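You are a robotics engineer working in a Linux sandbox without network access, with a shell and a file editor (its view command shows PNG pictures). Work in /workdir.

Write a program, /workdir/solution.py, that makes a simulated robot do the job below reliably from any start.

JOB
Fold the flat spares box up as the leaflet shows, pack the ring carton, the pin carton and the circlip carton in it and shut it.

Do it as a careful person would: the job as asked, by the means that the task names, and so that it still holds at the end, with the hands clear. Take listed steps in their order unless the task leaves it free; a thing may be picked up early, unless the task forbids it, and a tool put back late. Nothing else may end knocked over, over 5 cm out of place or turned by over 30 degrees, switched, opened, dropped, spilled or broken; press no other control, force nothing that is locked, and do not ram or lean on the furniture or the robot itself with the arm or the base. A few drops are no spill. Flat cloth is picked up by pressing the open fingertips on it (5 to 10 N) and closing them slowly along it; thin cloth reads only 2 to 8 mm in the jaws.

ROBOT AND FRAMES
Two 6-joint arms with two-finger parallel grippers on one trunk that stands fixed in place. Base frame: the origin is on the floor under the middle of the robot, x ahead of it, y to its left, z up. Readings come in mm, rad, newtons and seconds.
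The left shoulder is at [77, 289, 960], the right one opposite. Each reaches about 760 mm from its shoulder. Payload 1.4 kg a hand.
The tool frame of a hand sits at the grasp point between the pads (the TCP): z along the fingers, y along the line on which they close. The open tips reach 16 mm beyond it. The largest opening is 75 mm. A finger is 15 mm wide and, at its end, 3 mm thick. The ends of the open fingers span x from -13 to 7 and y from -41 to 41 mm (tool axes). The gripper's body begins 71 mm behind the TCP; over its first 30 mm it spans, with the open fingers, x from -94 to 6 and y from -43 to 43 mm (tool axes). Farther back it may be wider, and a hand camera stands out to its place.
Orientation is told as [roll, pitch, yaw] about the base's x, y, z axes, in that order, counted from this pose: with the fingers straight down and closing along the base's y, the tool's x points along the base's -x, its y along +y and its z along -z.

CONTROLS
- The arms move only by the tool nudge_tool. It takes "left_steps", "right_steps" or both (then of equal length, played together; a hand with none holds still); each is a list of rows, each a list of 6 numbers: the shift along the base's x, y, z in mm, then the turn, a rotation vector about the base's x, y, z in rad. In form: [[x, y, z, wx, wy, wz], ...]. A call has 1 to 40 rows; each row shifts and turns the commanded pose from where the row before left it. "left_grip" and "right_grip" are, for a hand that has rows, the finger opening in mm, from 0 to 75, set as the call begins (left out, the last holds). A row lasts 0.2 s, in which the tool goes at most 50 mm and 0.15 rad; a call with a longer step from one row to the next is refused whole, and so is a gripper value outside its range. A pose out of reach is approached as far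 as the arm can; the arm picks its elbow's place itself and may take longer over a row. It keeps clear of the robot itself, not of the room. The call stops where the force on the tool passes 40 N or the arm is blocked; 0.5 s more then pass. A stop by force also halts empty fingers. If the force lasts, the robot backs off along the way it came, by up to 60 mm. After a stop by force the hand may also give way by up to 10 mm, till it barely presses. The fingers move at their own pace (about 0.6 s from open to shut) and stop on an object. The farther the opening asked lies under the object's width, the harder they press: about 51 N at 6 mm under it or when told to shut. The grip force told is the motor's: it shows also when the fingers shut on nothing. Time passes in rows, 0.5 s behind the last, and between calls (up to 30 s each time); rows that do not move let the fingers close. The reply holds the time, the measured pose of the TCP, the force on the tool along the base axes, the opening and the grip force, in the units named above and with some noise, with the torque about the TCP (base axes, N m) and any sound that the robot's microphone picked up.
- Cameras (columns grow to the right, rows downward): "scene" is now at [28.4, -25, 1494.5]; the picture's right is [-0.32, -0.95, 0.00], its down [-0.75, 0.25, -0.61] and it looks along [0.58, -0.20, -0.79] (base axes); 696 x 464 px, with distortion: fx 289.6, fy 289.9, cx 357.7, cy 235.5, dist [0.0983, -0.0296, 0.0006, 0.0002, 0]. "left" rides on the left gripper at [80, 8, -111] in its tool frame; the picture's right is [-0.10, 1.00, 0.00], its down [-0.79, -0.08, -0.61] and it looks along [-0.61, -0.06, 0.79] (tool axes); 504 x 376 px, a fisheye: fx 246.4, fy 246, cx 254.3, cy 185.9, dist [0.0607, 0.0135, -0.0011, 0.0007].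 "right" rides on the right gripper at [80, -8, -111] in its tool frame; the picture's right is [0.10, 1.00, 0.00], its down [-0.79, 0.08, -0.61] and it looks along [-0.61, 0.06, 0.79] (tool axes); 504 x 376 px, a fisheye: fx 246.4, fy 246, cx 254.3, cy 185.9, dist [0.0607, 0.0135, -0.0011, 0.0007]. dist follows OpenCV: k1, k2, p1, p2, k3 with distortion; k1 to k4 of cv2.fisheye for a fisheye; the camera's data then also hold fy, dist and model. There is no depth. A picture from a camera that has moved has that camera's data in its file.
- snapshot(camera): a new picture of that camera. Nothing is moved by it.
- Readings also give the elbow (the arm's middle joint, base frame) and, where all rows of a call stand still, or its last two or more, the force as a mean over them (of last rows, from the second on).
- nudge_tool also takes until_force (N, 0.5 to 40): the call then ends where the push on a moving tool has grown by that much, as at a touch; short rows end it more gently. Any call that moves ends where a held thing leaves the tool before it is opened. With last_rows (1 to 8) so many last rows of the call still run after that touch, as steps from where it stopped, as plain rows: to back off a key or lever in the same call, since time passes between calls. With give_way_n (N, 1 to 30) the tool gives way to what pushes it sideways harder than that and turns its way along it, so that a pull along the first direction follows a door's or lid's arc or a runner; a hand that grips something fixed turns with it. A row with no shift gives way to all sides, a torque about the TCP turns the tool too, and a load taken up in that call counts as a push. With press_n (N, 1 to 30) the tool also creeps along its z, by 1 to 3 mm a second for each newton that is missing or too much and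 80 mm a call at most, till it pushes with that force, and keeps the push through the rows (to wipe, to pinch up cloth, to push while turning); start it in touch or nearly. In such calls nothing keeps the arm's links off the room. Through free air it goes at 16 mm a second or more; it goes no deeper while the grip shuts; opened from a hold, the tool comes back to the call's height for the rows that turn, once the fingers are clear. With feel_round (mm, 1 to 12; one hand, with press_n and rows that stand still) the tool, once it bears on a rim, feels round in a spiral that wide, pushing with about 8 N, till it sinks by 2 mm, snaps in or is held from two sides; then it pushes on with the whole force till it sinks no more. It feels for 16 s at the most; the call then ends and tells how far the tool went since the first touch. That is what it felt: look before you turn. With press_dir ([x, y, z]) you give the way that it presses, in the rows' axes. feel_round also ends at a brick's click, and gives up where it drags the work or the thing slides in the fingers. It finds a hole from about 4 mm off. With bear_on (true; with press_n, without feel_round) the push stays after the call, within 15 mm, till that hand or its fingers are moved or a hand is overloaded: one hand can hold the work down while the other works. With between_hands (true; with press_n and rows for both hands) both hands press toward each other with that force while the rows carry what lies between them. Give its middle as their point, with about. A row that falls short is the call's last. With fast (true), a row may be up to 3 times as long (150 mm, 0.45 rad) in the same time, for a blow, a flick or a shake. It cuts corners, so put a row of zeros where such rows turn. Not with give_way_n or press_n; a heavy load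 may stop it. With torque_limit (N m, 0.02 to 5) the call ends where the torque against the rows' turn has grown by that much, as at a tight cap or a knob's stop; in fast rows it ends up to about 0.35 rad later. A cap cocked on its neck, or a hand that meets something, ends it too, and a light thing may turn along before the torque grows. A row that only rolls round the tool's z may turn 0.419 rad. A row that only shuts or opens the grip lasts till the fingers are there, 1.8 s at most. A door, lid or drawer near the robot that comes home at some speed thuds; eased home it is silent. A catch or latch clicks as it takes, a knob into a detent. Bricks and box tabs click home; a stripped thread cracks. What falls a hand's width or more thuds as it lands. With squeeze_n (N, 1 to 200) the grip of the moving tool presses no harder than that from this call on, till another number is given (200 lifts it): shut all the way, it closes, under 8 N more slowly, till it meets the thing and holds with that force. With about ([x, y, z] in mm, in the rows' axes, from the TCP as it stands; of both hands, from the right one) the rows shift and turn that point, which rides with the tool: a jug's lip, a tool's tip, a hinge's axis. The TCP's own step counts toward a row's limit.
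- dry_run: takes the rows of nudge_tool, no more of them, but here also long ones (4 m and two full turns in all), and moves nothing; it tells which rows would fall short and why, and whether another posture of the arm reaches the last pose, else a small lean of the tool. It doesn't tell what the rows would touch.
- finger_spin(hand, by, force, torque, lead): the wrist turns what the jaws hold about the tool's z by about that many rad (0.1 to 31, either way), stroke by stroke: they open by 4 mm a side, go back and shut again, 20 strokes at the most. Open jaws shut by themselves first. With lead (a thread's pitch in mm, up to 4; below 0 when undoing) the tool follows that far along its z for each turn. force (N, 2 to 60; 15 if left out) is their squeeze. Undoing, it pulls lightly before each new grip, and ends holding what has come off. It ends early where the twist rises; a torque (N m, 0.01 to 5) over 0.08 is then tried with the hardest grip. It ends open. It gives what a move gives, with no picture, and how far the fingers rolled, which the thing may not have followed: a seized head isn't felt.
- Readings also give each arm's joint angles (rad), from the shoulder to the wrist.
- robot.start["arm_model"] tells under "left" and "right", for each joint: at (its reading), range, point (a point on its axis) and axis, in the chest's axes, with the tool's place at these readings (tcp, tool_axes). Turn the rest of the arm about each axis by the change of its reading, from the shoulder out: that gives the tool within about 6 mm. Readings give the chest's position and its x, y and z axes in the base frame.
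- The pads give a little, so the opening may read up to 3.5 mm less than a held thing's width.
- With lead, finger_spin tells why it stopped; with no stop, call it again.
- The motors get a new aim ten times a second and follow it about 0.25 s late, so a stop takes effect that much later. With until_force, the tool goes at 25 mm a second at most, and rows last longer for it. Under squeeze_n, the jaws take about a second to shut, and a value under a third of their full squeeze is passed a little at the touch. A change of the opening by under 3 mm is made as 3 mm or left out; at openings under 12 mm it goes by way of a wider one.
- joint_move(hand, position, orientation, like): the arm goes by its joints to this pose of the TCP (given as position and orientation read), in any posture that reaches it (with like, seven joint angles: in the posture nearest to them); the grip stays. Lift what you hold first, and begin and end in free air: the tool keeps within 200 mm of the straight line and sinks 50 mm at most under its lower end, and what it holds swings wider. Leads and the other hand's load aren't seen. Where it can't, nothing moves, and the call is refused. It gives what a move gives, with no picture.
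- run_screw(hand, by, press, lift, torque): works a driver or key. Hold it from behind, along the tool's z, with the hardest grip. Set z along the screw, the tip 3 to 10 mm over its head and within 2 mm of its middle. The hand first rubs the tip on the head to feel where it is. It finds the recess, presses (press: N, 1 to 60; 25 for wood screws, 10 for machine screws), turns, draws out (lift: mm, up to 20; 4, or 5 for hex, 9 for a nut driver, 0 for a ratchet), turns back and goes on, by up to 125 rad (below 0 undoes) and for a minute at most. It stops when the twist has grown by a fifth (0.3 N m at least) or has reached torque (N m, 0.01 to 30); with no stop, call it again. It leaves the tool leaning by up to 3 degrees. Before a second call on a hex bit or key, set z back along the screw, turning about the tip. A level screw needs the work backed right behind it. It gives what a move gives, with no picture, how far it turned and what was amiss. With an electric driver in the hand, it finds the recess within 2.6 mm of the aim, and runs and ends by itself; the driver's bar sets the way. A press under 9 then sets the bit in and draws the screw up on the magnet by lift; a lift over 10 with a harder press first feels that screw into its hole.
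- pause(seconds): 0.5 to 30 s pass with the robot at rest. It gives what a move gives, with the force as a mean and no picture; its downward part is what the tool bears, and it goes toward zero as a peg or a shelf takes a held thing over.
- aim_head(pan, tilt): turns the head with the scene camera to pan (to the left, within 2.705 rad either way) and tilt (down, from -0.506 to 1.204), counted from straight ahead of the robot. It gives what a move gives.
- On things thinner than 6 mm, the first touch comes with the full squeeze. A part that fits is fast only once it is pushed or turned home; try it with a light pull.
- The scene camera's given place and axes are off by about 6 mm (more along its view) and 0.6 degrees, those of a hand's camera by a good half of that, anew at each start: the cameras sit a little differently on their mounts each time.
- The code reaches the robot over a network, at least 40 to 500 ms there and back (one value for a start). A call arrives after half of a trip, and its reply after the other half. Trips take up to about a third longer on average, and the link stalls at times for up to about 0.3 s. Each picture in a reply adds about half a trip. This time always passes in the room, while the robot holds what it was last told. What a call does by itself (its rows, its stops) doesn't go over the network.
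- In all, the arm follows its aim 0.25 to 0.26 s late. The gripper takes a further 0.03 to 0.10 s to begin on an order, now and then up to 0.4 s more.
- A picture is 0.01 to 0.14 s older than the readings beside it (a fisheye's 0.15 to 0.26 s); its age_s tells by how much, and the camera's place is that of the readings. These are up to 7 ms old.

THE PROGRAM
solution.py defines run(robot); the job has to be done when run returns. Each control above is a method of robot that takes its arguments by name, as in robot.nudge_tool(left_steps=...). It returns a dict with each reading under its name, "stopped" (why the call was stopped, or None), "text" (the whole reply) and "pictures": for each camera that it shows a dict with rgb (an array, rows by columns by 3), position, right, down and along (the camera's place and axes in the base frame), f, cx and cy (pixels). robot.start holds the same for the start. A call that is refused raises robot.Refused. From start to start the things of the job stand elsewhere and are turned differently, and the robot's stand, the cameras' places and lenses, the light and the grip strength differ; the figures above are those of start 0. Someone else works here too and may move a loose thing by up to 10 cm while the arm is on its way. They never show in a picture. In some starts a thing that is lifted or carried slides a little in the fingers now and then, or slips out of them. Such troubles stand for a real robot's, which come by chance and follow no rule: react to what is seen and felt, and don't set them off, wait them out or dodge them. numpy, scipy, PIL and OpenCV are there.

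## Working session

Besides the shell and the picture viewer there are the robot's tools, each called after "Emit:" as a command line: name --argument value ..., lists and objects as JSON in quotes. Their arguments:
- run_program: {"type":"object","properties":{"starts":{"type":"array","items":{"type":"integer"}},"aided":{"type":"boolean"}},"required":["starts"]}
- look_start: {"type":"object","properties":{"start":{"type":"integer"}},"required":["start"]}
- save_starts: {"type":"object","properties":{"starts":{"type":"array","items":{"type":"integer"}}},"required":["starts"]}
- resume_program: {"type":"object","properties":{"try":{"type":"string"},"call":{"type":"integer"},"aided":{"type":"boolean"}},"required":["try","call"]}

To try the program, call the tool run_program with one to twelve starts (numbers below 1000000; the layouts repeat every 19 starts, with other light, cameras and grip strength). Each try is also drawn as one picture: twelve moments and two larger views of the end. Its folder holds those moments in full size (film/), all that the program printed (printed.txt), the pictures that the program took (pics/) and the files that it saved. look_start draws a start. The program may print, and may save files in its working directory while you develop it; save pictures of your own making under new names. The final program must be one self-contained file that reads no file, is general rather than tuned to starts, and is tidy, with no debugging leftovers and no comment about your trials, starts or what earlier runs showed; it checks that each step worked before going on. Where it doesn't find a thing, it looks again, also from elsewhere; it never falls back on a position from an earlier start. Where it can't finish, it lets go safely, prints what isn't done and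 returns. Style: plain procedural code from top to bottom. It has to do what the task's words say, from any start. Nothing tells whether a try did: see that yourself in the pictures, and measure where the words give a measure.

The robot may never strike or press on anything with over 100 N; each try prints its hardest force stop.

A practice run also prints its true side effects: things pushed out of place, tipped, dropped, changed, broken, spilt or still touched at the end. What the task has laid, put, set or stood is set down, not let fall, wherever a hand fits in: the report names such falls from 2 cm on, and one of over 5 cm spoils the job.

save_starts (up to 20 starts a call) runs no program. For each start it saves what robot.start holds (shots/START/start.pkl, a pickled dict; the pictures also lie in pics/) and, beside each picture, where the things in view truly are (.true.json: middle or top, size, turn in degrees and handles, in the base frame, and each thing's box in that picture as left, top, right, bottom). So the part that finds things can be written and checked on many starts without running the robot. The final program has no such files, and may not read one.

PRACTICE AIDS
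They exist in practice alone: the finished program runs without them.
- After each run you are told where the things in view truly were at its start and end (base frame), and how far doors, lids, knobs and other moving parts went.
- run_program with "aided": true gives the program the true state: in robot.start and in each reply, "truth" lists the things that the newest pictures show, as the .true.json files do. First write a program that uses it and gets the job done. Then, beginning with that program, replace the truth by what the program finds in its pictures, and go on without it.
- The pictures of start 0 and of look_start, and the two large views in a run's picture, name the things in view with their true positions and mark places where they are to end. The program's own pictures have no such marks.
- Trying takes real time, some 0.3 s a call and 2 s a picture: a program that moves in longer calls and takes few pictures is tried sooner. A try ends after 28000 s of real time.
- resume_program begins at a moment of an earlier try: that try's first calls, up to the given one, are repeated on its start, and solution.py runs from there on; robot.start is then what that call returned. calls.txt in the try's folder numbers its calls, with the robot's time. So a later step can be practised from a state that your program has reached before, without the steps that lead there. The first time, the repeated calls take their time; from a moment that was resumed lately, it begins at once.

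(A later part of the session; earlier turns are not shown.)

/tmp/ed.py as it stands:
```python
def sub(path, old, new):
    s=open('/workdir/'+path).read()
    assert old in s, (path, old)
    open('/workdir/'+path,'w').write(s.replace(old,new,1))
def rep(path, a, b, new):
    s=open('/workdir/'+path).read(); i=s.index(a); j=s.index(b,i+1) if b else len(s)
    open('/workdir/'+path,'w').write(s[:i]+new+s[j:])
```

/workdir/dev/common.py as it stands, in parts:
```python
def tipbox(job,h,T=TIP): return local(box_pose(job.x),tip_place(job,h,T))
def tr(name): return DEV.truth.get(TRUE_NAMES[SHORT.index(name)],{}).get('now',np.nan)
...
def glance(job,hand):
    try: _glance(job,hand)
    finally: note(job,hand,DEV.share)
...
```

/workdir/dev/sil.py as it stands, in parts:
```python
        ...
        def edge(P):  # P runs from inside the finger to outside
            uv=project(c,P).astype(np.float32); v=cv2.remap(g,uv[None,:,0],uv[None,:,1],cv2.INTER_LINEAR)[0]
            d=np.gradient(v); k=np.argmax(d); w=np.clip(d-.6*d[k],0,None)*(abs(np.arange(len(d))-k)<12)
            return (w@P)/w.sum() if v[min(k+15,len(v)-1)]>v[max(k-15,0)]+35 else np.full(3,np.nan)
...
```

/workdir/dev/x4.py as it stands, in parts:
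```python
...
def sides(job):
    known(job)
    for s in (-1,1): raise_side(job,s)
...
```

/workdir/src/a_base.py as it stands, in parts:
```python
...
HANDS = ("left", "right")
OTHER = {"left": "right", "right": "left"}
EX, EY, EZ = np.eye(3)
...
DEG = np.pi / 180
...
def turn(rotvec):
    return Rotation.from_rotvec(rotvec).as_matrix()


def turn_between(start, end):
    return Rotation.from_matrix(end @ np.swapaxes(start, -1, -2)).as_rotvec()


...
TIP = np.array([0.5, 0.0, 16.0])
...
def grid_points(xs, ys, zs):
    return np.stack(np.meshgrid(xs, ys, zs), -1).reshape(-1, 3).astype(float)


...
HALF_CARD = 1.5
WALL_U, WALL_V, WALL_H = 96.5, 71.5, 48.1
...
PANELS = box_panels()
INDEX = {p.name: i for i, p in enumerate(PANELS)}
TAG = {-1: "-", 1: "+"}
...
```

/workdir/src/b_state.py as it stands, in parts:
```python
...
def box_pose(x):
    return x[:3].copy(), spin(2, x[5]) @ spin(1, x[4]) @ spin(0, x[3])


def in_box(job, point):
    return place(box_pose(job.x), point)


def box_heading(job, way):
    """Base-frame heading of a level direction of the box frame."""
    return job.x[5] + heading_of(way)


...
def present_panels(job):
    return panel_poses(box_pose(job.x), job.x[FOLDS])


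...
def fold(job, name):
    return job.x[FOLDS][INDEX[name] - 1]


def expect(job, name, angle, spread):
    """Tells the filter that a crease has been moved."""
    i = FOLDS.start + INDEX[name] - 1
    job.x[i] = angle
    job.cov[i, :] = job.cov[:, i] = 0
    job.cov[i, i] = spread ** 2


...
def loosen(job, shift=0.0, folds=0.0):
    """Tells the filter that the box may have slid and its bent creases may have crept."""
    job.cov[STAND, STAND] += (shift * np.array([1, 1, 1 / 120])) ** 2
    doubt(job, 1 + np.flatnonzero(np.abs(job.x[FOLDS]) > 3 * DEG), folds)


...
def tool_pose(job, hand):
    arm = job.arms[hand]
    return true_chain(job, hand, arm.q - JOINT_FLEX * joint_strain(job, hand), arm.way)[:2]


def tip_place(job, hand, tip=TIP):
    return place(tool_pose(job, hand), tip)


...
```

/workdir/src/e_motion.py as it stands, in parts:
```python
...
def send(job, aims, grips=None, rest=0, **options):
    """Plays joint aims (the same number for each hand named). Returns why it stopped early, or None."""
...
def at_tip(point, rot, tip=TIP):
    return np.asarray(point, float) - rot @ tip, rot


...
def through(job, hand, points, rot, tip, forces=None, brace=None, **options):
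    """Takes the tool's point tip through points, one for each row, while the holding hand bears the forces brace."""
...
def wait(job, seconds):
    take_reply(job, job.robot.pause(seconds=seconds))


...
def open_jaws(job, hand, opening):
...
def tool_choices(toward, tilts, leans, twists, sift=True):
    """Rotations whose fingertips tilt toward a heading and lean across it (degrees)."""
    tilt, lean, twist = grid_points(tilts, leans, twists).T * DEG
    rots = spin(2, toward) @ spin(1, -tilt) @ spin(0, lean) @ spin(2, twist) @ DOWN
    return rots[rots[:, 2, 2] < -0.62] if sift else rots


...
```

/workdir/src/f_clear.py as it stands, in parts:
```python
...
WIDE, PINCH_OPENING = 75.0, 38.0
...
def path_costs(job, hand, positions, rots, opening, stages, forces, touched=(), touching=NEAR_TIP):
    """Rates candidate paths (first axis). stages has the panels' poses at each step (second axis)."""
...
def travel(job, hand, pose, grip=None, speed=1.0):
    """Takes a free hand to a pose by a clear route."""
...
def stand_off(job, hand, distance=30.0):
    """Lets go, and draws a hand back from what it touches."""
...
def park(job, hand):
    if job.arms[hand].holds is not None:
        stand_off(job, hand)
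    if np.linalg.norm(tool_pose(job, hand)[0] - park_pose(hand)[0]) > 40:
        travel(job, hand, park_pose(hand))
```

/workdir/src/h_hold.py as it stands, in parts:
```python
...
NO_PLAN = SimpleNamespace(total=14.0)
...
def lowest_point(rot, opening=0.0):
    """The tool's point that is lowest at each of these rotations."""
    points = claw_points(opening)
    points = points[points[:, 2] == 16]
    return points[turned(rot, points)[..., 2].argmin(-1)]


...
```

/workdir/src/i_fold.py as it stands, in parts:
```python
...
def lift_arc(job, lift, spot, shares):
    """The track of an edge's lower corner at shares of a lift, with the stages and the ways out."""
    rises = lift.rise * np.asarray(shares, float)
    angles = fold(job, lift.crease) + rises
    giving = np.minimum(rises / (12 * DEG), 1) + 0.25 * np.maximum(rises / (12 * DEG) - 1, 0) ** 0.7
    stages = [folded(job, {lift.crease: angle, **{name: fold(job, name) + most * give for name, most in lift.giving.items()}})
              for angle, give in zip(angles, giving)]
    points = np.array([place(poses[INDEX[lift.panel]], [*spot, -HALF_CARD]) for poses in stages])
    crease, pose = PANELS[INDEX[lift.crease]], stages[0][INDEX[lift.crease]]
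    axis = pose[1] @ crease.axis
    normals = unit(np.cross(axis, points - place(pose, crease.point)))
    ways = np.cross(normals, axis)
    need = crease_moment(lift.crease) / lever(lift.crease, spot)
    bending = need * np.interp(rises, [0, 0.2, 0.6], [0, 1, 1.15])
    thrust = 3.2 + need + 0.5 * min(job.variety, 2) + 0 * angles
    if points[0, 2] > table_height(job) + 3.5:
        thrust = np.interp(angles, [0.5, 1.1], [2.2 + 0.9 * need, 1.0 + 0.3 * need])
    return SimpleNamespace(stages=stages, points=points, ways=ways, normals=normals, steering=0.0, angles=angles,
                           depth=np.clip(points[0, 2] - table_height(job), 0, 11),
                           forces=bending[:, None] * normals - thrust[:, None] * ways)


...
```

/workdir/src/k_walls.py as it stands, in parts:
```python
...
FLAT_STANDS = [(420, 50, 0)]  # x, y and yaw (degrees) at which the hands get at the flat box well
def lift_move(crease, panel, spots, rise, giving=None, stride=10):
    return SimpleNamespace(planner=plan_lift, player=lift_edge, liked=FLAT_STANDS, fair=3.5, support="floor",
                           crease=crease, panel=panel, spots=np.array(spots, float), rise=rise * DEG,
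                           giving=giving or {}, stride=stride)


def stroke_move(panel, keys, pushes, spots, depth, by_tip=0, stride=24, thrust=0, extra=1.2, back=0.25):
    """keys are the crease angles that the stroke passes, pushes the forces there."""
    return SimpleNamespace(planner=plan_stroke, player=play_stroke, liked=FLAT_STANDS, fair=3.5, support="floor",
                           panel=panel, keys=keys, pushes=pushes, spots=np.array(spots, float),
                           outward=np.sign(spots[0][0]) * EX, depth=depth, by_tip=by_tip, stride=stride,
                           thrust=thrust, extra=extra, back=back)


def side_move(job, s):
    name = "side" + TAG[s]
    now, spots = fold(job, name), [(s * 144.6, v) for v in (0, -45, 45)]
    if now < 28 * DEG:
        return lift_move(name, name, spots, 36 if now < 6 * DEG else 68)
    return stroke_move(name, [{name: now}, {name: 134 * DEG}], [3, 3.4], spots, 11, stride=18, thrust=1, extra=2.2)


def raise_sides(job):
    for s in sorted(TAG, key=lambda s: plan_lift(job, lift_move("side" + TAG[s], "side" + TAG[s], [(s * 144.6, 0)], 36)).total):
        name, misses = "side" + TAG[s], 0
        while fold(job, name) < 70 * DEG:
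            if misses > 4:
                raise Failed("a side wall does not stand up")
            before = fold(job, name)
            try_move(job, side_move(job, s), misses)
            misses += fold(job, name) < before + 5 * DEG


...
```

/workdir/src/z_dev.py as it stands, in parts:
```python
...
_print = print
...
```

```bash
cd /workdir && cat src/h_hold.py src/g_survey.py
```

```text
# ---------------------------------------------------------------- holding the box down

HOLD_FORCE = 16.0
HOLD_SPOTS = {"floor": grid_points([-64, -32, 0, 32, 64], [-40, -20, 0, 20, 40], [HALF_CARD]),
              "front": grid_points([-50, -25, 0, 25, 50], [-68], [24]),
              "rim": grid_points([-50, -25, 0, 25, 50], [-69], [49.6])}
NO_PLAN = SimpleNamespace(total=14.0)


def claw_points(opening, sides=(1, -1)):
    """Points along the edges of the fingers' ends."""
    z = np.r_[np.arange(16, 6, -0.5), np.arange(6, -26, -1.5)]
    back, front, thick = (np.interp(-z, -FINGER[:, 0], FINGER[:, k]) for k in (1, 2, 3))
    edges = [np.stack([x, y, z], 1) for x in (back, front) for y in (0 * thick, thick)]
    edges += [np.array([[x, y, 16] for x in np.linspace(-5, 6, 12) for y in (0, 1.25, 2.5)])]
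    return np.vstack([(np.vstack(edges) + [0, opening / 2, 0]) * [1, side, 1] for side in sides])


def lowest_point(rot, opening=0.0):
    """The tool's point that is lowest at each of these rotations."""
    points = claw_points(opening)
    points = points[points[:, 2] == 16]
    return points[turned(rot, points)[..., 2].argmin(-1)]


def hold_choices(job, hand, support, stages):
    """Ways in which the hand could press on the floor, or pinch the front wall, while the box goes through stages."""
    spots = HOLD_SPOTS[support]
    point = in_box(job, spots)
    if support == "floor":
        toward = bearing(hand, point.mean(0))
        twist, lean, sideways = grid_points([-1.5, -1, -0.5, 0, 0.5, 1, 1.5], [0, 0.2, 0.4, 0.55, 0.7, 0.85],
                                            [-0.5, -0.25, 0, 0.25, 0.5]).T
        rots = hand_rotation(toward + twist, np.hypot(lean, sideways), toward + np.arctan2(sideways, lean))
        square = tool_choices(box_heading(job, EY), [-24, -12, 0, 12, 24], np.arange(-36, 37, 12), [90, 270])
        rots, twist = np.concatenate([rots, square]), np.r_[twist, np.ones(len(square))]
        opening, force, touched, awkward = 0, HOLD_FORCE, (), 0.03 * twist ** 2
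    elif support == "rim":
        rots = tool_choices(box_heading(job, EY), [14, 22, 30, 38], np.arange(-36, 37, 12), [90, 270])
        opening, force, touched, awkward = 0, HOLD_FORCE, FRONT_PANELS, 0
    else:
        rots = tool_choices(box_heading(job, EY), [0], np.arange(-40, 41, 10), [90, 270])
        opening, force, touched, awkward = PINCH_OPENING, HOLD_FORCE / 2, FRONT_PANELS, 0
    positions = point[:, None] - np.einsum("nij,nj->ni", rots, lowest_point(rots))
    spot, pick = np.divmod(np.arange(len(spots) * len(rots)), len(rots))
    rated = path_costs(job, hand, positions.reshape(-1, 1, 3), rots[pick][:, None], opening, [], -force * EZ)
    spot, pick = spot[rated.keep], pick[rated.keep]
    choices = SimpleNamespace(spots=spots[spot], rots=rots[pick], balls=rated.balls[:, 0], aimed=rated.aimed[:, 0],
                              costs=rated.costs + 0.4 + (1 + rots[:, 2, 2] + awkward)[pick])
    arm = job.arms[hand]
    if arm.holds is not None and np.linalg.norm(spots - arm.holds, axis=1).min() < 1:
        present = dict(spots=arm.holds, rots=np.zeros((3, 3)), balls=present_balls(job, hand), costs=job.variety,
                       aimed=aimed_balls(hand, arm.aim, np.zeros(3), 0)[0])
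        for key, value in present.items():
            setattr(choices, key, np.concatenate([getattr(choices, key), [value]]))
    gaps = card_gaps(stages[0], choices.balls, touched, FINGER_SIDE != 0)
    for poses in stages[1:]:
        still = ["~" + p.name for p, a, b in zip(PANELS, poses, stages[0]) if np.allclose(a[1], b[1])]
        gaps = np.minimum(gaps, card_gaps(poses, choices.balls, [*touched, *still], FINGER_SIDE != 0))
    choices.costs += crowding((gaps / np.where(FINGER_SIDE != 0, 1.0, 1.5)).min(-1, initial=99), 4, 14)
    return choices


def hold_strain(job, spots, points, forces):
    """How near the floor, held at each of the spots, comes to tipping or turning under forces at points."""
    box = box_pose(job.x)
    points, forces = local(box, points), forces @ box[1]
    down = HOLD_FORCE - forces[:, 2]
    centres = (HOLD_FORCE * spots[:, None] - forces[:, 2:] * points + forces * points[:, 2:]) / down[:, None]
    twists = np.cross(points - spots[:, None], forces)[..., 2] / down
    return (crowding(-outside(PANELS[0], centres).max(1), 5, 45)
            + 0.5 * (np.abs(twists).max(1) / 20) ** 2)


def best_few(rated, count):
    """Indices into rated of its cheapest candidates whose hands lie well apart."""
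    costs, picks = rated.costs.copy(), []
    body = rated.balls[:, rated.balls.shape[1] // 2, [CAMERA_BALL, CAMERA_BALL - 1]].reshape(len(costs), 6)
    while len(picks) < count and len(costs) and costs.min() < 10:
        picks.append(costs.argmin())
        costs[np.linalg.norm(body - body[picks[-1]], axis=1) < 75] = np.inf
    return picks


def pair_up(job, options, support, stages):
    """Picks the best of the working hand's options that leaves the other hand a way to hold the support down."""
    choices, best = {}, NO_PLAN
    for option in options:
        for failed in job.tried:
            alike = np.linalg.norm(turn_between(failed.rot, option.rot)) < 0.3
            option.cost += (failed.hand == option.hand) * (0.4 * np.array_equal(failed.at, option.at) + 0.4 * alike)
    for option in sorted(options, key=lambda o: o.cost):
        if option.cost >= best.total:
            break
        helper = OTHER[option.hand]
        if helper not in choices:
            choices[helper] = hold_choices(job, helper, support, stages)
        holds = choices[helper]
        if len(holds.costs) == 0:
            continue
        costs = holds.costs + (support == "floor") * hold_strain(job, holds.spots, option.points, option.forces)
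        for few in np.array_split(np.argsort(costs)[:720], 12):
            few = few[option.cost + costs[few] < best.total]
            if len(few) == 0:
                break
            totals = option.cost + costs[few] + crowding(arms_gap(holds.balls[few], option.balls), 20, 50)
            few, totals = few[totals < best.total], totals[totals < best.total]
            totals += crowding(arms_gap(holds.aimed[few], option.aimed), 14, 30)
            if len(few) and totals.min() < best.total:
                pick, best = few[totals.argmin()], option
                best.total, best.support, best.spot, best.hold_rot = totals.min(), support, holds.spots[pick], holds.rots[pick]
    return best


def press_down(job, hand, spot, rot):
    """Holds the box down with the shut fingers of one hand."""
    tip = lowest_point(rot)
    if job.arms[hand].holds is not None:
        stand_off(job, hand)
    travel(job, hand, at_tip(in_box(job, spot) + 22 * EZ, rot, tip), 0)
    if spot[2] > HALF_CARD:
        glance(job, hand)
        settle(job, hand, at_tip(in_box(job, spot) + 16 * EZ, rot, tip), tip)
    path = line(tool_pose(job, hand), at_tip(in_box(job, spot), rot, tip), tip=tip, rows=4)
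    path = joined(path, *[(path[0][-1:], path[1][-1:])] * 7)
    job.arms[hand].holds = spot
    rising = [0, 0, 0, 0.03, 0.08, 0.15, 0.3, 0.5, 0.7, 0.87, 1]
    if follow(job, {hand: path}, pushes={hand: np.outer(rising, -HOLD_FORCE * EZ)}):
        raise Failed(f"the {hand} hand could not hold the box down")


def pinch_wall(job, hand, spot, rot):
    """Takes a standing wall between the jaws."""
    tip = lowest_point(rot) * [1, 0, 1]
    if job.arms[hand].holds is not None:
        stand_off(job, hand)
    pose = at_tip(in_box(job, spot), rot, tip)
    travel(job, hand, (pose[0] - rot[:, 2] * 45 / -rot[2, 2], rot), PINCH_OPENING)
    glance(job, hand)
    slide(job, hand, at_tip(in_box(job, spot), rot, tip), 12)
    job.arms[hand].holds = spot
    thinnest, thickest = (5, 14) if job.locked else (0.7, 6)
    if not thinnest < shut_jaws(job, hand, 32) < thickest:
        raise Failed(f"the {hand} hand missed a wall of the box")


def make_room(job, hand, pose):
    """Parks the other hand if it is in the way of this pose."""
    balls = arm_balls(hand, motor_joints(job, hand, *pose)[0], *pose, 0)
    if arms_gap(balls, present_balls(job, OTHER[hand])) < 45:
        park(job, OTHER[hand])


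def take_hold(job, plan):
    """Puts the helping hand where the plan wants it, if it is not there yet."""
    helper = OTHER[plan.hand]
    if job.arms[plan.hand].holds is not None:
        stand_off(job, plan.hand)
    if not plan.hold_rot.any():
        return
    make_room(job, helper, at_tip(in_box(job, plan.spot), plan.hold_rot))
    if plan.support == "front":
        pinch_wall(job, helper, plan.spot, plan.hold_rot)
        through(job, helper, [tool_pose(job, helper)[0] - EZ] * 4, plan.hold_rot, np.zeros(3),
                np.outer([0.1, 0.2, 0.35, 0.5], -HOLD_FORCE * EZ))
    else:
        press_down(job, helper, plan.spot, plan.hold_rot)
    job.arms[helper].hold_aim = job.arms[helper].aim.copy()


# ---------------------------------------------------------------- looking round

def take_view(job, name):
    return new_view(job, name, take_picture(job, name))


def look(job, name):
    """Takes a picture and corrects the filter by the box's edges in it."""
    view = take_view(job, name)
    fit_box(job, view)
    return view


def glance(job, hand):
    """Checks the box with a hand's camera, and with the other cameras too if anything is in doubt."""
    loosen(job, 1.0, 0.5 * DEG)
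    views, trial = [take_view(job, hand)], twin(job)
    fit_box(trial, views[0])
    if crease_spreads(job).max() > 6 * DEG or fit_share(views) < 0.75:
        views, trial = views + [take_view(job, name) for name in (OTHER[hand], "scene")], twin(job)
        read_creases(trial, views)
    if fit_share(views) < 0.65:
        raise Failed("the box does not look as it should")
    job.x, job.cov = trial.x, trial.cov


def aim_head(job, pan):
    take_reply(job, job.robot.aim_head(pan=float(pan), tilt=1.0))


def locate_box(job, near, reach):
    """Searches the head camera's pictures for the box. Returns the view that shows it."""
    for pan in (0.0, -0.5, 0.5):
        aim_head(job, heading_of(near) + pan)
        view, trial = take_view(job, "scene"), twin(job)
        score, x, y, yaw = find_box(job, view, near, reach, np.arange(0, 360, 4) * DEG)
        trial.x[STAND] = x, y, wrap(yaw)
        loosen(trial, shift=12)
        read_creases(trial, [view])
        if score > 0.4 and fit_share([view]) > 0.65:
            job.x, job.cov = trial.x, trial.cov
            return view
    raise Failed("the box was not found")


def look_again(job):
    """With the hands parked, finds where the box is and how it is folded."""
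    loosen(job, 4, 5 * DEG)
    aim_head(job, heading_of(job.x))
    views, trial = [take_view(job, name) for name in ("scene", *HANDS)], twin(job)
    read_creases(trial, views)
    if fit_share(views[:1]) > 0.85:
        job.x, job.cov = trial.x, trial.cov
    else:
        locate_box(job, job.x[:2], 300)
        read_creases(job, views)


def view_pose(job, hand, target, distance, twist=0.0, sideways=0.0):
    """A clear pose from which the hand's camera sees target just beyond the fingertips, or None."""
    toward = bearing(hand, target)
    eye, axes = camera_mount(job, hand)
    for lean in np.arange(0, 1.0, 0.1):
        rot = hand_rotation(toward + twist, np.hypot(lean, sideways), toward + np.arctan2(sideways, lean))
        position = target - rot @ (eye + distance * unit(axes @ [0, -0.2, 1]))
        position[2] = max(position[2], job.x[2] + 75)
        q, room = motor_joints(job, hand, position, rot)
        if room > 0.12 and hand_gaps(job, hand, q[None], WIDE, present_panels(job))[1][0] > 25:
            return position, rot
    return None


def calibrate(job, hand):
    """Looks at the flat blank from several postures, which shows the arm's and the camera's errors."""
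    fingers = 0
    for twist, sideways, distance in ((0, 0, 300), (0.9, 0.3, 260), (-0.9, -0.3, 260), (0, 0, 235)):
        pose = view_pose(job, hand, in_box(job, [0, 30, 0]), distance, twist, sideways)
        if pose is None:
            continue
        travel(job, hand, pose, WIDE)
        wait(job, 0.5)
        picture = take_picture(job, hand)
        if fingers < 2:
            fingers += fit_fingers(job, hand, picture)
        view, trial = new_view(job, hand, picture), twin(job)
        fit_box(trial, view)
        if fit_share([view]) > 0.7:
            job.x, job.cov = trial.x, trial.cov
        else:
            park(job, hand)
            look_again(job)
    park(job, hand)


def note_cartons(job, view, names):
    """Notes where a view shows these cartons. Returns those that it does not show."""
    return [name for name in names if not find_carton(job, view, name, np.array([420.0, 0, 0]), 480)]


def search_cartons(job, names):
    """Looks for cartons with the head, then with the hands' cameras. Returns those that were not found."""
    for pan in (-0.4, 0.3):
        if names:
            aim_head(job, pan)
            names = note_cartons(job, look(job, "scene"), names)
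    aim_head(job, heading_of(job.x))
    for hand, x, y in (("right", 270, -120), ("right", 480, -120), ("left", 270, 150), ("left", 480, 150)):
        pose = view_pose(job, hand, np.array([x, y, job.x[2]]), 330) if names else None
        if pose is not None:
            travel(job, hand, pose, WIDE)
            names = note_cartons(job, look(job, hand), names)
            park(job, hand)
    return names


def survey(job):
    """Finds the blank, the leaflet, the table and the cartons, and the errors of the arms and cameras."""
    paths = {hand: line(tool_pose(job, hand), park_pose(hand), rows=12) for hand in HANDS}
    follow(job, paths, {hand: WIDE for hand in HANDS}, free=True)
    view = locate_box(job, np.array([400.0, 80.0]), 400)
    for pan in (0.7, -0.3):
        if find_leaflet(job, view):
            break
        aim_head(job, pan)
        view = look(job, "scene")
    for hand in HANDS:
        calibrate(job, hand)
    aim_head(job, heading_of(job.x))
    view = look(job, "scene")
    find_leaflet(job, view)
    find_table(job, view)
    search_cartons(job, note_cartons(job, view, CARTON_SIZE))
```

```bash
cd /workdir && sed -n 1,60p src/b_state.py && cat dev/common.py dev/ed.py dev/all.py && cat src/z_dev.py | head -60
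```

```text
# ---------------------------------------------------------------- what is known
# One Kalman filter holds the box's pose, its crease angles, the head camera's error and, for each
# arm, the errors that lie between its motors' readings and its true hand and camera.

FOLDS, HEAD = slice(6, 20), slice(20, 26)
STAND = [0, 1, 5]  # the box's x, y and yaw
JOINT_TERMS = 7
ARM_SPREAD = np.concatenate([
    [.015, .015, .015, .04, .04, .04], [.002, .002, .002, .003, .003, .003], [.008] * 6, [.008] * 6,
    [0, .001, .002, .01, .02, .02], [.002, .001, .001, .002, .002, .003], [0, 0, 0, .003, .003, .003],
    [3, 3, 3, .006, .006, .006], [2.5, 2.5, 2.5, .005, .005, .005]]) + 1e-6
ARM = {hand: slice(26 + i * len(ARM_SPREAD), 26 + (i + 1) * len(ARM_SPREAD)) for i, hand in enumerate(HANDS)}
HOME_JOINTS = np.array([0.0, 0.5, 1.6, 0.8, 0.0, 0.0])
TABLE_GUESS = 740.0
JOINT_LAG = np.array([.007, .006, .016, .016, .014, .013])
LAG_PER_LOAD = np.array([0, .0019, 0, .003, 0, 0])
JOINT_STIFFNESS = np.array([80.0, 80.0, 80.0, 10.0, 10.0, 10.0])  # N m per rad between aim and reading
JOINT_FLEX = np.array([.0006, .0006, .0012, .008, .009, .009])     # rad per N m between reading and link


def told_tool(reply, hand):
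    rot = Rotation.from_euler("xyz", reply[hand + "_orientation"]).as_matrix() @ DOWN
    return np.array(reply[hand + "_position"], float), rot


def new_job(robot):
    start = robot.start
    spread = np.concatenate([[1, 1, 15, 1e-4, 1e-4, 1e-2], [1e-3] * 14, [4, 4, 6, .008, .008, .008],
                             ARM_SPREAD, ARM_SPREAD])
    job = SimpleNamespace(robot=robot, x=np.zeros(len(spread)), cov=np.diag(spread ** 2), arms={}, reply=start,
                          cartons={}, packed={}, leaflet=(np.array([3000.0, 0, 0]), np.eye(3)), table=None,
                          clicks=0, locked=False, random=np.random.default_rng(0), variety=0.0, tried=[])
    job.x[2] = TABLE_GUESS + HALF_CARD
    for hand in HANDS:
        tool = told_tool(start, hand)
        camera = told_pose(start["pictures"][hand])
        q = solve_joints(hand, *tool)[0]
        job.arms[hand] = SimpleNamespace(
            q=q, aim=q.copy(), way=np.zeros(6), opening=start[hand + "_grip_width"], lost=0.001,
            mount=(local(tool, camera[0]), tool[1].T @ camera[1]), lag_scale=np.ones(6), holds=None,
            hold_aim=None, gripping=False, load=None)
    return job


def box_pose(x):
    return x[:3].copy(), spin(2, x[5]) @ spin(1, x[4]) @ spin(0, x[3])


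def in_box(job, point):
    return place(box_pose(job.x), point)


def box_heading(job, way):
    """Base-frame heading of a level direction of the box frame."""
    return job.x[5] + heading_of(way)


def table_height(job):
    return job.x[2] - HALF_CARD

def tipbox(job,h,T=TIP): return local(box_pose(job.x),tip_place(job,h,T))
def tr(name): return DEV.truth.get(TRUE_NAMES[SHORT.index(name)],{}).get('now',np.nan)
def tb():
    b=DEV.truth.get('flat spares box'); return b['centre']+[b['yaw'],b['tilt']] if b else [0]*5
def cheat(job):
    for n,k in zip(TRUE_NAMES,PANELS[1:]):
        t=DEV.truth.get(n,{}).get('now')
        if t is not None: expect(job,k.name,t*DEG,1*DEG)
def trs(job=None):
    s=''
    for i,k in enumerate(SHORT):
        t=tr(k); e=job.x[FOLDS][i]/DEG if job else t
        if abs(t-DEV.shown.get(k,0))>2.5 or abs(t-e)>6: s+=' %s %.0f'%(k,t)+('/%.0f'%e if abs(t-e)>2.5 else '')+('MISS' if abs(t-e)>12 else ''); DEV.shown[k]=t
    return s+(' TILT %.0f'%tb()[4] if tb()[4]>1 else '')
DEV.shown={}; DEV.cheat=True; DEV.extra=True; DEV.verbose=False
def snap(job,*names):
    for n in names: take_picture(job,n)
def note(job,hand,tag=''):
    b=tb(); print('%4d %s %s box %.0f %.0f y%.0f (%+.0f %+.0f %+.0f)'%(DEV.calls,hand[0],tag,b[0],b[1],b[3],job.x[0]-b[0],job.x[1]-b[1],wrap(job.x[5]-b[3]*DEG)/DEG)+trs(job))
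_glance=glance; _look_again=look_again; _read=read_creases; _fit_share=fit_share
def fit_share(views):
    DEV.share=' '.join('%d/%d'%(v.fit.shown,v.fit.sought) for v in views); return _fit_share(views)
def glance(job,hand):
    try: _glance(job,hand)
    finally: note(job,hand,DEV.share)
def look_again(job):
    try: _look_again(job)
    finally: note(job,'A',DEV.share)
_find_plan=find_plan
def find_plan(job,move):
    t=time.process_time(); name=move.planner.__name__[5:]+' '+getattr(move,'panel',getattr(move,'name',''))
    try: p=_find_plan(job,move)
    finally: t=time.process_time()-t
    B=box_pose(job.x)[1]
    print('%4d >> %s: %s %.1f/%.1f at %s z %s hold %s %s var %.1f %.0fs'%(DEV.calls,name,p.hand[0],getattr(p,'cost',0),p.total,np.round(getattr(p,'at',getattr(p,'slot',0))),(B.T@p.rot[:,2]*100).round(),getattr(p,'spot',[0,0])[:2],(B.T@getattr(p,'hold_rot',B)[:,2]*100).round(),job.variety,t))
    return p
_slide_box=slide_box
def slide_box(job,piece):
    print('%4d >> slide %s at %s from %s to %s'%(DEV.calls,piece.hand[0],piece.spot,(piece.route[0]/[1,1,DEG]).round(),(piece.route[-1]/[1,1,DEG]).round())); _slide_box(job,piece)
_try_move=try_move
def try_move(job,move,attempt):
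    ckpt(job,'%d'%DEV.calls,DEV.step,True); _try_move(job,move,attempt)
def _failed(self,*a):
    Exception.__init__(self,*a); print('%4d !! %s'%(DEV.calls,a[0]),trs())
Failed.__init__=_failed
_lean_on=lean_on
def lean_on(job,plan,point,force,rows=5):
    _lean_on(job,plan,point,force,rows)
    if DEV.verbose: print('       lean',np.array(point,float),force,'at',box_tip(job,plan),trs())
_push_along=push_along
def push_along(job,plan,track,*a):
    r=_push_along(job,plan,track,*a); print('       pushed %.0f%% %.1f N'%(100*r[0]/(len(track.points)-1),np.linalg.norm(r[1])),trs()); return r
DEV_STEPS=[(f.__name__,f) for _,f in STEPS]
def sub(path, old, new):
    s=open('/workdir/'+path).read()
    assert old in s, (path, old)
    open('/workdir/'+path,'w').write(s.replace(old,new,1))
def rep(path, a, b, new):
    s=open('/workdir/'+path).read(); i=s.index(a); j=s.index(b,i+1) if b else len(s)
    open('/workdir/'+path,'w').write(s[:i]+new+s[j:])

# ---------------------------------------------------------------- DEV HARNESS
import pickle, copy, base64, time, traceback
np.set_printoptions(precision=1, suppress=True, linewidth=200)
DEV = SimpleNamespace(calls=0, log=[], truth={}, views=[], moved=True, step='')


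_out = open('out.txt', 'w')
_print = print


def print(*a, **k):
    _print(*a, file=_out, flush=True)


class Proxy:
    def __init__(self, robot):
        self._r = robot
        self.start = robot.start
        self.Refused = robot.Refused

    def __getattr__(self, name):
        f = getattr(self._r, name)

        def call(**kw):
            DEV.calls += 1
            r = f(**kw)
            if name == 'snapshot' and DEV.moved:
                DEV.truth = {}
            DEV.moved = name != 'snapshot'
            for t in r.get('truth', []) or []:
                DEV.truth[t['name'].replace('flat spares box ', '')] = t
            DEV.log.append((DEV.calls, name, kw, {k: v for k, v in r.items() if k != 'pictures'}))
            if name != 'snapshot':
                extra = [l for l in r['text'].split('\n') if not l.startswith(('clock', 'left_', 'right_', 'chest', 'head pan', 'left joints', 'right joints', 'stops so far'))]
                if extra:
                    print('   [%d]' % DEV.calls, ' | '.join(extra)[:260])
            return r
        return call


TRUE_NAMES = ['left side', 'left front ear', 'left back ear', 'right side', 'right front ear', 'right back ear', 'front wall', 'wall top', 'inner wall', 'back wall', 'lid', 'lid flap', 'left lid wing', 'right lid wing']
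SHORT = ['s-', 'fe-', 'be-', 's+', 'fe+', 'be+', 'fr', 'rim', 'in', 'bk', 'lid', 'flp', 'w-', 'w+']


def frozen(job):
    return {k: copy.deepcopy(v) for k, v in vars(job).items() if k not in ('robot', 'reply')}


_new_view = new_view


def new_view(job, name, picture):
    ok, buf = cv2.imencode('.png', picture['rgb'])
    DEV.views.append((DEV.calls, name, {k: v for k, v in picture.items() if k != 'rgb'}, buf, frozen(job), dict(DEV.truth)))
    return _new_view(job, name, picture)


def ckpt(job, label, step=None, quiet=False):
    pickle.dump((DEV.calls, frozen(job), step or label), open('ckpt_%s.pkl' % label, 'wb'))
    if not quiet: print('--- %s at call %d, clock %.0f' % (label, DEV.calls, job.reply.get('clock', 0)))
```

```bash
cd /workdir && cat > src/i_pry.py <<'EOF'
# ---------------------------------------------------------------- prying a flat side wall up

PRY_FORCE, PRY_SQUEEZE, PRY_REACH = 22.0, 13, 151.0


def pry_rots(job, move, level, tilts):
    """Rotations of a hand that tilts about the wall's crease, from the one at which its fingertips are level."""
    return turn(np.outer(tilts, box_pose(job.x)[1] @ PANELS[INDEX[move.panel]].axis)) @ level


def pry_tips(job, move, rot, opening):
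    """The fingertip over the floor and the one beyond the wall's edge."""
    out = np.sign(rot[:, 1] @ box_pose(job.x)[1][:, 0] * move.side) * EY * opening / 2
    return lowest_point(rot) * [1, 0, 1] - out, lowest_point(rot) * [1, 0, 1] + out


def bearing_down(rots, point, shares):
    """Forces and moments with which shares of the prying force bear down at a point of the tool."""
    forces = np.outer(shares, -PRY_FORCE * EZ)
    return np.hstack([forces, np.cross(rots @ (point - TIP), forces)])


def plan_pry(job, move):
    best = NO_PLAN
    for v, lean, twist in grid_points([0, -35, 35], np.arange(-40, 41, 8), [90, 270]):
        rot = tool_choices(box_heading(job, -move.side * EX) + 4 * DEG * np.sign(lean), [0], [lean], [twist], False)[0]
        inner = pry_tips(job, move, rot, WIDE)[0]
        tops = np.array([44, 34, 24]) * DEG
        rots = np.array([pry_rots(job, move, rot, [-0.04, -0.04, top / 2, top]) for top in tops])
        positions = in_box(job, [move.side * (PRY_REACH - WIDE), v, HALF_CARD]) + np.outer([25, 0, 0, 0], EZ) - rots @ inner
        pushes = np.array([bearing_down(some, inner, [0, 1, 1, 1]) for some in rots])
        for hand in HANDS:
            rated = path_costs(job, hand, positions, rots, WIDE, [present_panels(job)] * 4, pushes, [move.panel])
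            totals = rated.costs + 3 * (1 + rot[2, 2]) + abs(v) / 100 + 3 * (tops[0] - tops[rated.keep])
            if len(totals) and totals.min() + retry_cost(job, hand, v, rot) < best.total:
                best = SimpleNamespace(hand=hand, total=totals.min() + retry_cost(job, hand, v, rot), rot=rot, at=v,
                                       top=tops[rated.keep[totals.argmin()]])
    return best


def pry_side(job, move, plan):
    """With one fingertip pressed on the floor, takes the wall's edge with the other and tilts the hand."""
    hand, arm = plan.hand, job.arms[plan.hand]
    if arm.holds is not None:
        stand_off(job, hand)
    park(job, OTHER[hand])
    inner, outer = pry_tips(job, move, plan.rot, WIDE)
    rot = pry_rots(job, move, plan.rot, [-HALF_CARD * 2 / WIDE])[0]
    foot = np.array([move.side * PRY_REACH, plan.at, -HALF_CARD])
    travel(job, hand, at_tip(in_box(job, foot) + 20 * EZ, rot, outer), WIDE)
    glance(job, hand)
    through(job, hand, in_box(job, foot) + np.outer([14, 9, 5, 2, 0, 0, 0, 0, 0, 0], EZ), rot, outer,
            bearing_down(rot, (inner + outer) / 2, [0, 0, 0, 0, 0.05, 0.15, 0.3, 0.5, 0.75, 1]), rest=1)
    DEVSHOW(job, move, plan, 'press')
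    level, pivot = tool_pose(job, hand)[1], tip_place(job, hand, inner)
    through(job, hand, [pivot] * 2, level, inner, bearing_down(level, 0.85 * inner + 0.15 * outer, [1, 1]))
    DEVSHOW(job, move, plan, 'shift')
    arm.gripping = True
    send(job, {hand: arm.aim[None]}, {hand: 50}, rest=7, squeeze_n=PRY_SQUEEZE)
    DEVSHOW(job, move, plan, 'shut')
    span, tilt = arm.opening - WALL_H, 0.0
    while tilt < plan.top and span > 8 and arm.opening > WALL_H + span * np.cos(tilt) - 5:
        tilts = np.linspace(tilt, min(tilt * 1.4 + 5 * DEG, plan.top + 0.04), 5)[1:]
        rots, inner, tilt = pry_rots(job, move, level, tilts), pry_tips(job, move, plan.rot, arm.opening)[0], tilts[-1]
        through(job, hand, [pivot] * 4, rots, inner, bearing_down(rots, inner, [1] * 4))
        DEVSHOW(job, move, plan, '%.0f' % (tilt / DEG))
    wait(job, 3)
    open_jaws(job, hand, WIDE)
    send(job, {hand: arm.q[None]}, rest=1)
    stand_off(job, hand, 40)
    expect(job, move.panel, 0.7 * tilt, 14 * DEG)
    loosen(job, 3)
    glance(job, hand)


EOF
python3 - <<'EOF'
import sys; sys.path.insert(0,'dev')
from ed import *
sub('src/h_hold.py','''def pair_up(job, options, support, stages):''','''def retry_cost(job, hand, at, rot):
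    """What it costs to go about a move as in the attempts that failed."""
    return sum(0.4 * np.array_equal(failed.at, at) + 0.4 * (np.linalg.norm(turn_between(failed.rot, rot)) < 0.3)
               for failed in job.tried if failed.hand == hand)


def pair_up(job, options, support, stages):''')
rep('src/h_hold.py','''        for failed in job.tried:
            alike''','''    for option in sorted(options''','''        option.cost += retry_cost(job, option.hand, option.at, option.rot)
''')
rep('src/k_walls.py','def side_move(job, s):','        name, misses = ','''def side_move(job, s):
    name = "side" + TAG[s]
    now, spots = fold(job, name), [(s * 144.6, v) for v in (0, -45, 45)]
    if now < 3 * DEG:
        return SimpleNamespace(planner=plan_pry, player=pry_side, liked=FLAT_STANDS, fair=3.5, panel=name, side=s)
    if now < 28 * DEG:
        return lift_move(name, name, spots, 36 if now < 6 * DEG else 68)
    return stroke_move(name, [{name: now}, {name: 134 * DEG}], [3, 3.4], spots, 11, stride=18, thrust=1, extra=2.2)


def raise_sides(job):
    for s in sorted(TAG, key=lambda s: plan_pry(job, side_move(job, s)).total):
''')
sub('src/i_fold.py','thrust = 3.2 + need + 0.5 * min(job.variety, 2) + 0 * angles','thrust = max(3.2 + 1.7 * need, 6.5) + 0.5 * min(job.variety, 2) + 0 * angles')
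open('dev/common.py','a').write('''
def DEVSHOW(job,move,plan,tag):
    arm=job.arms[plan.hand]; s=move.side; i,o=pry_tips(job,move,plan.rot,arm.opening); i,o=tipbox(job,plan.hand,i),tipbox(job,plan.hand,o)
    _print('%s%s[w%.1f I%.0f,%.1f O%.0f,%.1f t%.0f]'%('\\n      ' if tag=='press' else '',tag,arm.opening,s*i[0],i[2],s*o[0],o[2],tr('s'+TAG[s])),end=' ',file=_out,flush=True)
''')
open('dev/sides.py','w').write("DEV_STEPS=[('survey',survey),('raise_sides',raise_sides)]\n")
EOF
grep -n "def STEPS\|^STEPS" -A12 src/n_shut.py | head -40; ./build.py sides 076_start2 raise_sides
```

```text
169:STEPS = [("finding the flat box", survey),
170-         ("standing the side walls up", raise_sides),
171-         ("folding the ears in", fold_ears),
172-         ("raising the front wall", raise_front),
173-         ("rolling the inner wall over till its tabs click", lock_front),
174-         ("squaring the back ears", square_back_ears),
175-         ("raising the back wall", raise_back),
176-         ("folding the lid's wings and flap", fold_wings),
177-         ("packing the cartons", pack_cartons),
178-         ("shutting the lid", shut_box)]
179-
180-
181-def run(robot):
resume 076_start2 call 32
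```

Emit:
resume_program --try "076_start2" --call 32 --aided true

```text
start 2: the program ran to its end; ended at 302 s after 108 calls; force stops 0; side effects: none; picture: runs/078_start2/film.png
truly, at the start (base frame, mm): flat spares box middle [437.0, 122.0, 741.0], turned 14.0 degrees; ring carton middle [409.0, -154.0, 749.0], turned -121.0 degrees; flat spares box inside top [437.0, 124.0, 743.0], turned 14.0 degrees; pin carton middle [487.0, -105.0, 750.0], turned 123.0 degrees; circlip carton middle [289.0, -77.0, 749.0], turned 168.0 degrees; flat spares box left back ear middle [297.0, 184.0, 741.0], turned to 0.0 degrees (shut 90.0, open 0.0); flat spares box back wall middle [413.0, 215.0, 741.0], turned to -0.0 degrees (shut 90.0, open 0.0); flat spares box left side middle [320.0, 92.0, 741.0], turned to 0.0 degrees (shut 90.0, open 0.0); flat spares box left lid wing middle [283.0, 278.0, 741.0], turned to 0.0 degrees (shut 90.0, open 0.0); flat spares box lid middle [391.0, 302.0, 741.0], turned to -0.0 degrees (shut 90.0, open 0.0); flat spares box left front ear middle [344.0, -2.0, 741.0], turned to -0.0 degrees (shut 90.0, open 0.0); flat spares box front wall middle [461.0, 29.0, 741.0], turned to -0.0 degrees (shut 90.0, open 0.0); flat spares box inner wall middle [474.0, -23.0, 741.0], turned to -0.0 degrees (shut 90.0, open 0.0); flat spares box right back ear middle [530.0, 244.0, 741.0], turned to 0.0 degrees (shut 90.0, open 0.0); flat spares box wall top middle [468.0, 3.0, 741.0], turned to -0.0 degrees (shut 90.0, open 0.0); flat spares box right side middle [554.0, 152.0, 741.0], turned to 0.0 degrees (shut 90.0, open 0.0)
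truly, at the end (base frame, mm): flat spares box middle [392.0, 97.0, 742.0], turned 16.0 degrees; ring carton middle [409.0, -154.0, 749.0], turned -121.0 degrees; flat spares box inside top [392.0, 99.0, 743.0], turned 16.0 degrees; pin carton middle [487.0, -105.0, 750.0], turned 123.0 degrees; circlip carton middle [289.0, -77.0, 749.0], turned 168.0 degrees; flat spares box lid flap middle [315.0, 358.0, 741.0], turned to 0.0 degrees (shut 90.0, open 0.0); flat spares box lid middle [339.0, 276.0, 742.0], turned to -0.0 degrees (shut 90.0, open 0.0); flat spares box left lid wing middle [233.0, 248.0, 742.0], turned to 0.0 degrees (shut 90.0, open 0.0); flat spares box right lid wing middle [444.0, 310.0, 742.0], turned to 0.0 degrees (shut 90.0, open 0.0); flat spares box left back ear middle [268.0, 160.0, 765.0], turned to -0.8 degrees (shut 90.0, open 0.0); flat spares box right back ear middle [463.0, 218.0, 765.0], turned to 0.0 degrees (shut 90.0, open 0.0); flat spares box back wall middle [365.0, 189.0, 742.0], turned to 0.0 degrees (shut 90.0, open 0.0); flat spares box left side middle [295.0, 69.0, 765.0], turned to 78.7 degrees (shut 90.0, open 0.0); flat spares box right side middle [490.0, 126.0, 765.0], turned to 75.6 degrees (shut 90.0, open 0.0); flat spares box left front ear middle [322.0, -25.0, 765.0], turned to -0.8 degrees (shut 90.0, open 0.0)
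truly, parts that move: flat spares box left back ear turns from 90 (shut) to 0 (open) degrees: 0 at the start, -0.8 to 0 on the way, -0.8 at the end; flat spares box back wall turns from 90 (shut) to 0 (open) degrees: -0 at the start, -0 to -0 on the way, 0 at the end; flat spares box left side turns from 90 (shut) to 0 (open) degrees: 0 at the start, 0 to 134.6 on the way, 78.7 at the end; flat spares box left lid wing turns from 90 (shut) to 0 (open) degrees: 0 at the start, 0 to 0 on the way, 0 at the end; flat spares box lid turns from 90 (shut) to 0 (open) degrees: -0 at the start, -0.1 to -0 on the way, -0 at the end; flat spares box left front ear turns from 90 (shut) to 0 (open) degrees: -0 at the start, -0.9 to -0 on the way, -0.8 at the end; flat spares box front wall turns from 90 (shut) to 0 (open) degrees: -0 at the start, -0 to -0 on the way, 0 at the end; flat spares box inner wall turns from 90 (shut) to 0 (open) degrees: -0 at the start, -0 to -0 on the way, 0 at the end
```

```bash
cd /workdir && ./p "" 420
```

```text
== 078_start2
--- raise_sides at call 32, clock 64
  32 >> pry side-: l 0.0/0.9 at 0.0 z [ -1. -14. -99.] hold [0, 0] [ -0.   0. 100.] var 0.0 0s
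  34 l 78/81 box 437 122 y14 (+7 -10 -1)
      press[w74.9 I79,3.0 O154,0.7 t0] shift[w74.7 I78,3.2 O153,0.8 t0] shut[w66.9 I82,2.9 O149,0.7 t-0] 5[w66.5 I79,3.9 O145,7.6 t8] 12[w65.5 I80,3.8 O145,15.8 t18] 22[w63.3 I82,5.0 O141,27.3 t32] 36[w55.3 I86,6.7 O131,38.5 t47]   48 l 70/72 90/92 119/123 box 436 122 y14 (+6 -9 -0) s- 21
  48 >> lift side-: r 0.3/1.1 at [-145.  -45.] z [  5.  46. -89.] hold [32.  0.] [-16. -49. -86.] var 0.0 1s
  52 r 94/96 box 436 121 y14 (+6 -8 -0)
       pushed 98% 3.8 N  s- 87
  64 r 100/101 81/82 67/81 box 436 121 y14 (+7 -9 -1) s- 48
  64 >> stroke side-: r 0.2/0.5 at [-145.  -45.] z [  0.  24. -97.] hold [32.  0.] [0. 0. 0.] var 0.0 2s
  66 r 128/133 box 436 121 y14 (+6 -10 -1)
       pushed 100% 3.0 N  s- 134
  78 r 154/165 71/88 39/45 box 436 121 y14 (+5 -10 -1) s- 70/74
  78 >> slide l at [-103.3  -30.    24. ] from [441. 111.  13.] to [395.  90.  15.]
  82 l 88/103 box 436 121 y14 (+4 -9 -0)
  90 l 108/111 box 390 97 y16 (+8 -8 -0) s- 79/76
  90 >> pry side+: l 0.0/2.2 at 35.0 z [   0.   -0. -100.] hold [0, 0] [  0.   0. 100.] var 0.0 3s
  92 l 93/95 box 390 97 y16 (+8 -6 -1)
      press[w75.0 I76,4.8 O151,1.6 t0] shift[w75.0 I76,4.5 O151,1.3 t0] shut[w65.5 I79,4.9 O145,1.6 t0] 5[w65.4 I78,4.5 O143,7.8 t8] 12[w64.4 I78,4.4 O141,15.6 t18] 22[w49.8 I81,5.0 O128,21.4 t9]  105 l 94/97 82/82 94/100 box 392 98 y16 (+7 -8 -0) s+ 9
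 105 >> lift side+: l 0.3/1.0 at [145.  45.] z [ -5. -46. -89.] hold [-64.  40.] [ 17.  11. -98.] var 0.0 0s
 110 l 127/131 box 392 98 y16 (+7 -9 -1)
       pushed 98% 3.7 N  s+ 76
 122 l 101/106 71/71 89/100 box 392 98 y16 (+6 -8 -1) s+ 41
 122 >> stroke side+: l 0.1/0.5 at [145.  45.] z [  0. -24. -97.] hold [-64.  40.] [0. 0. 0.] var 0.0 1s
 124 l 73/79 box 392 98 y16 (+7 -8 -1)
       pushed 100% 3.9 N  s+ 129
 136 l 70/73 61/63 75/84 box 392 97 y16 (+7 -7 -0) s+ 76/72
--- end at call 136, clock 284
```

```bash
cd /workdir && python3 - <<'EOF'
import sys; sys.path.insert(0,'dev')
from ed import *
rep('src/i_pry.py','    span, tilt = arm.opening','    open_jaws(job, hand, WIDE)','''    tilts, span = plan.top * np.linspace(0, 1.03, 10)[1:] ** 1.4, max(arm.opening - WALL_H, 0)
    openings = span * np.cos(tilts) + np.sqrt(WALL_H ** 2 - (span * np.sin(tilts)) ** 2)
    rots = pry_rots(job, move, level, tilts)
    points = [pivot + rot @ (inner - pry_tips(job, move, plan.rot, opening)[0]) for rot, opening in zip(rots, openings)]
    through(job, hand, points, rots, inner, bearing_down(rots, inner, np.ones(len(rots))))
    DEVSHOW(job, move, plan, '%.0f' % (plan.top / DEG))
    wait(job, 3)
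    DEVSHOW(job, move, plan, 'wait')
''')
sub('src/i_pry.py','0.7 * tilt,','0.6 * plan.top,')
sub('src/i_pry.py','22.0, 13, 151.0','24.0, 12, 151.0')
EOF
./build.py sides
```

```text
(no output)
```

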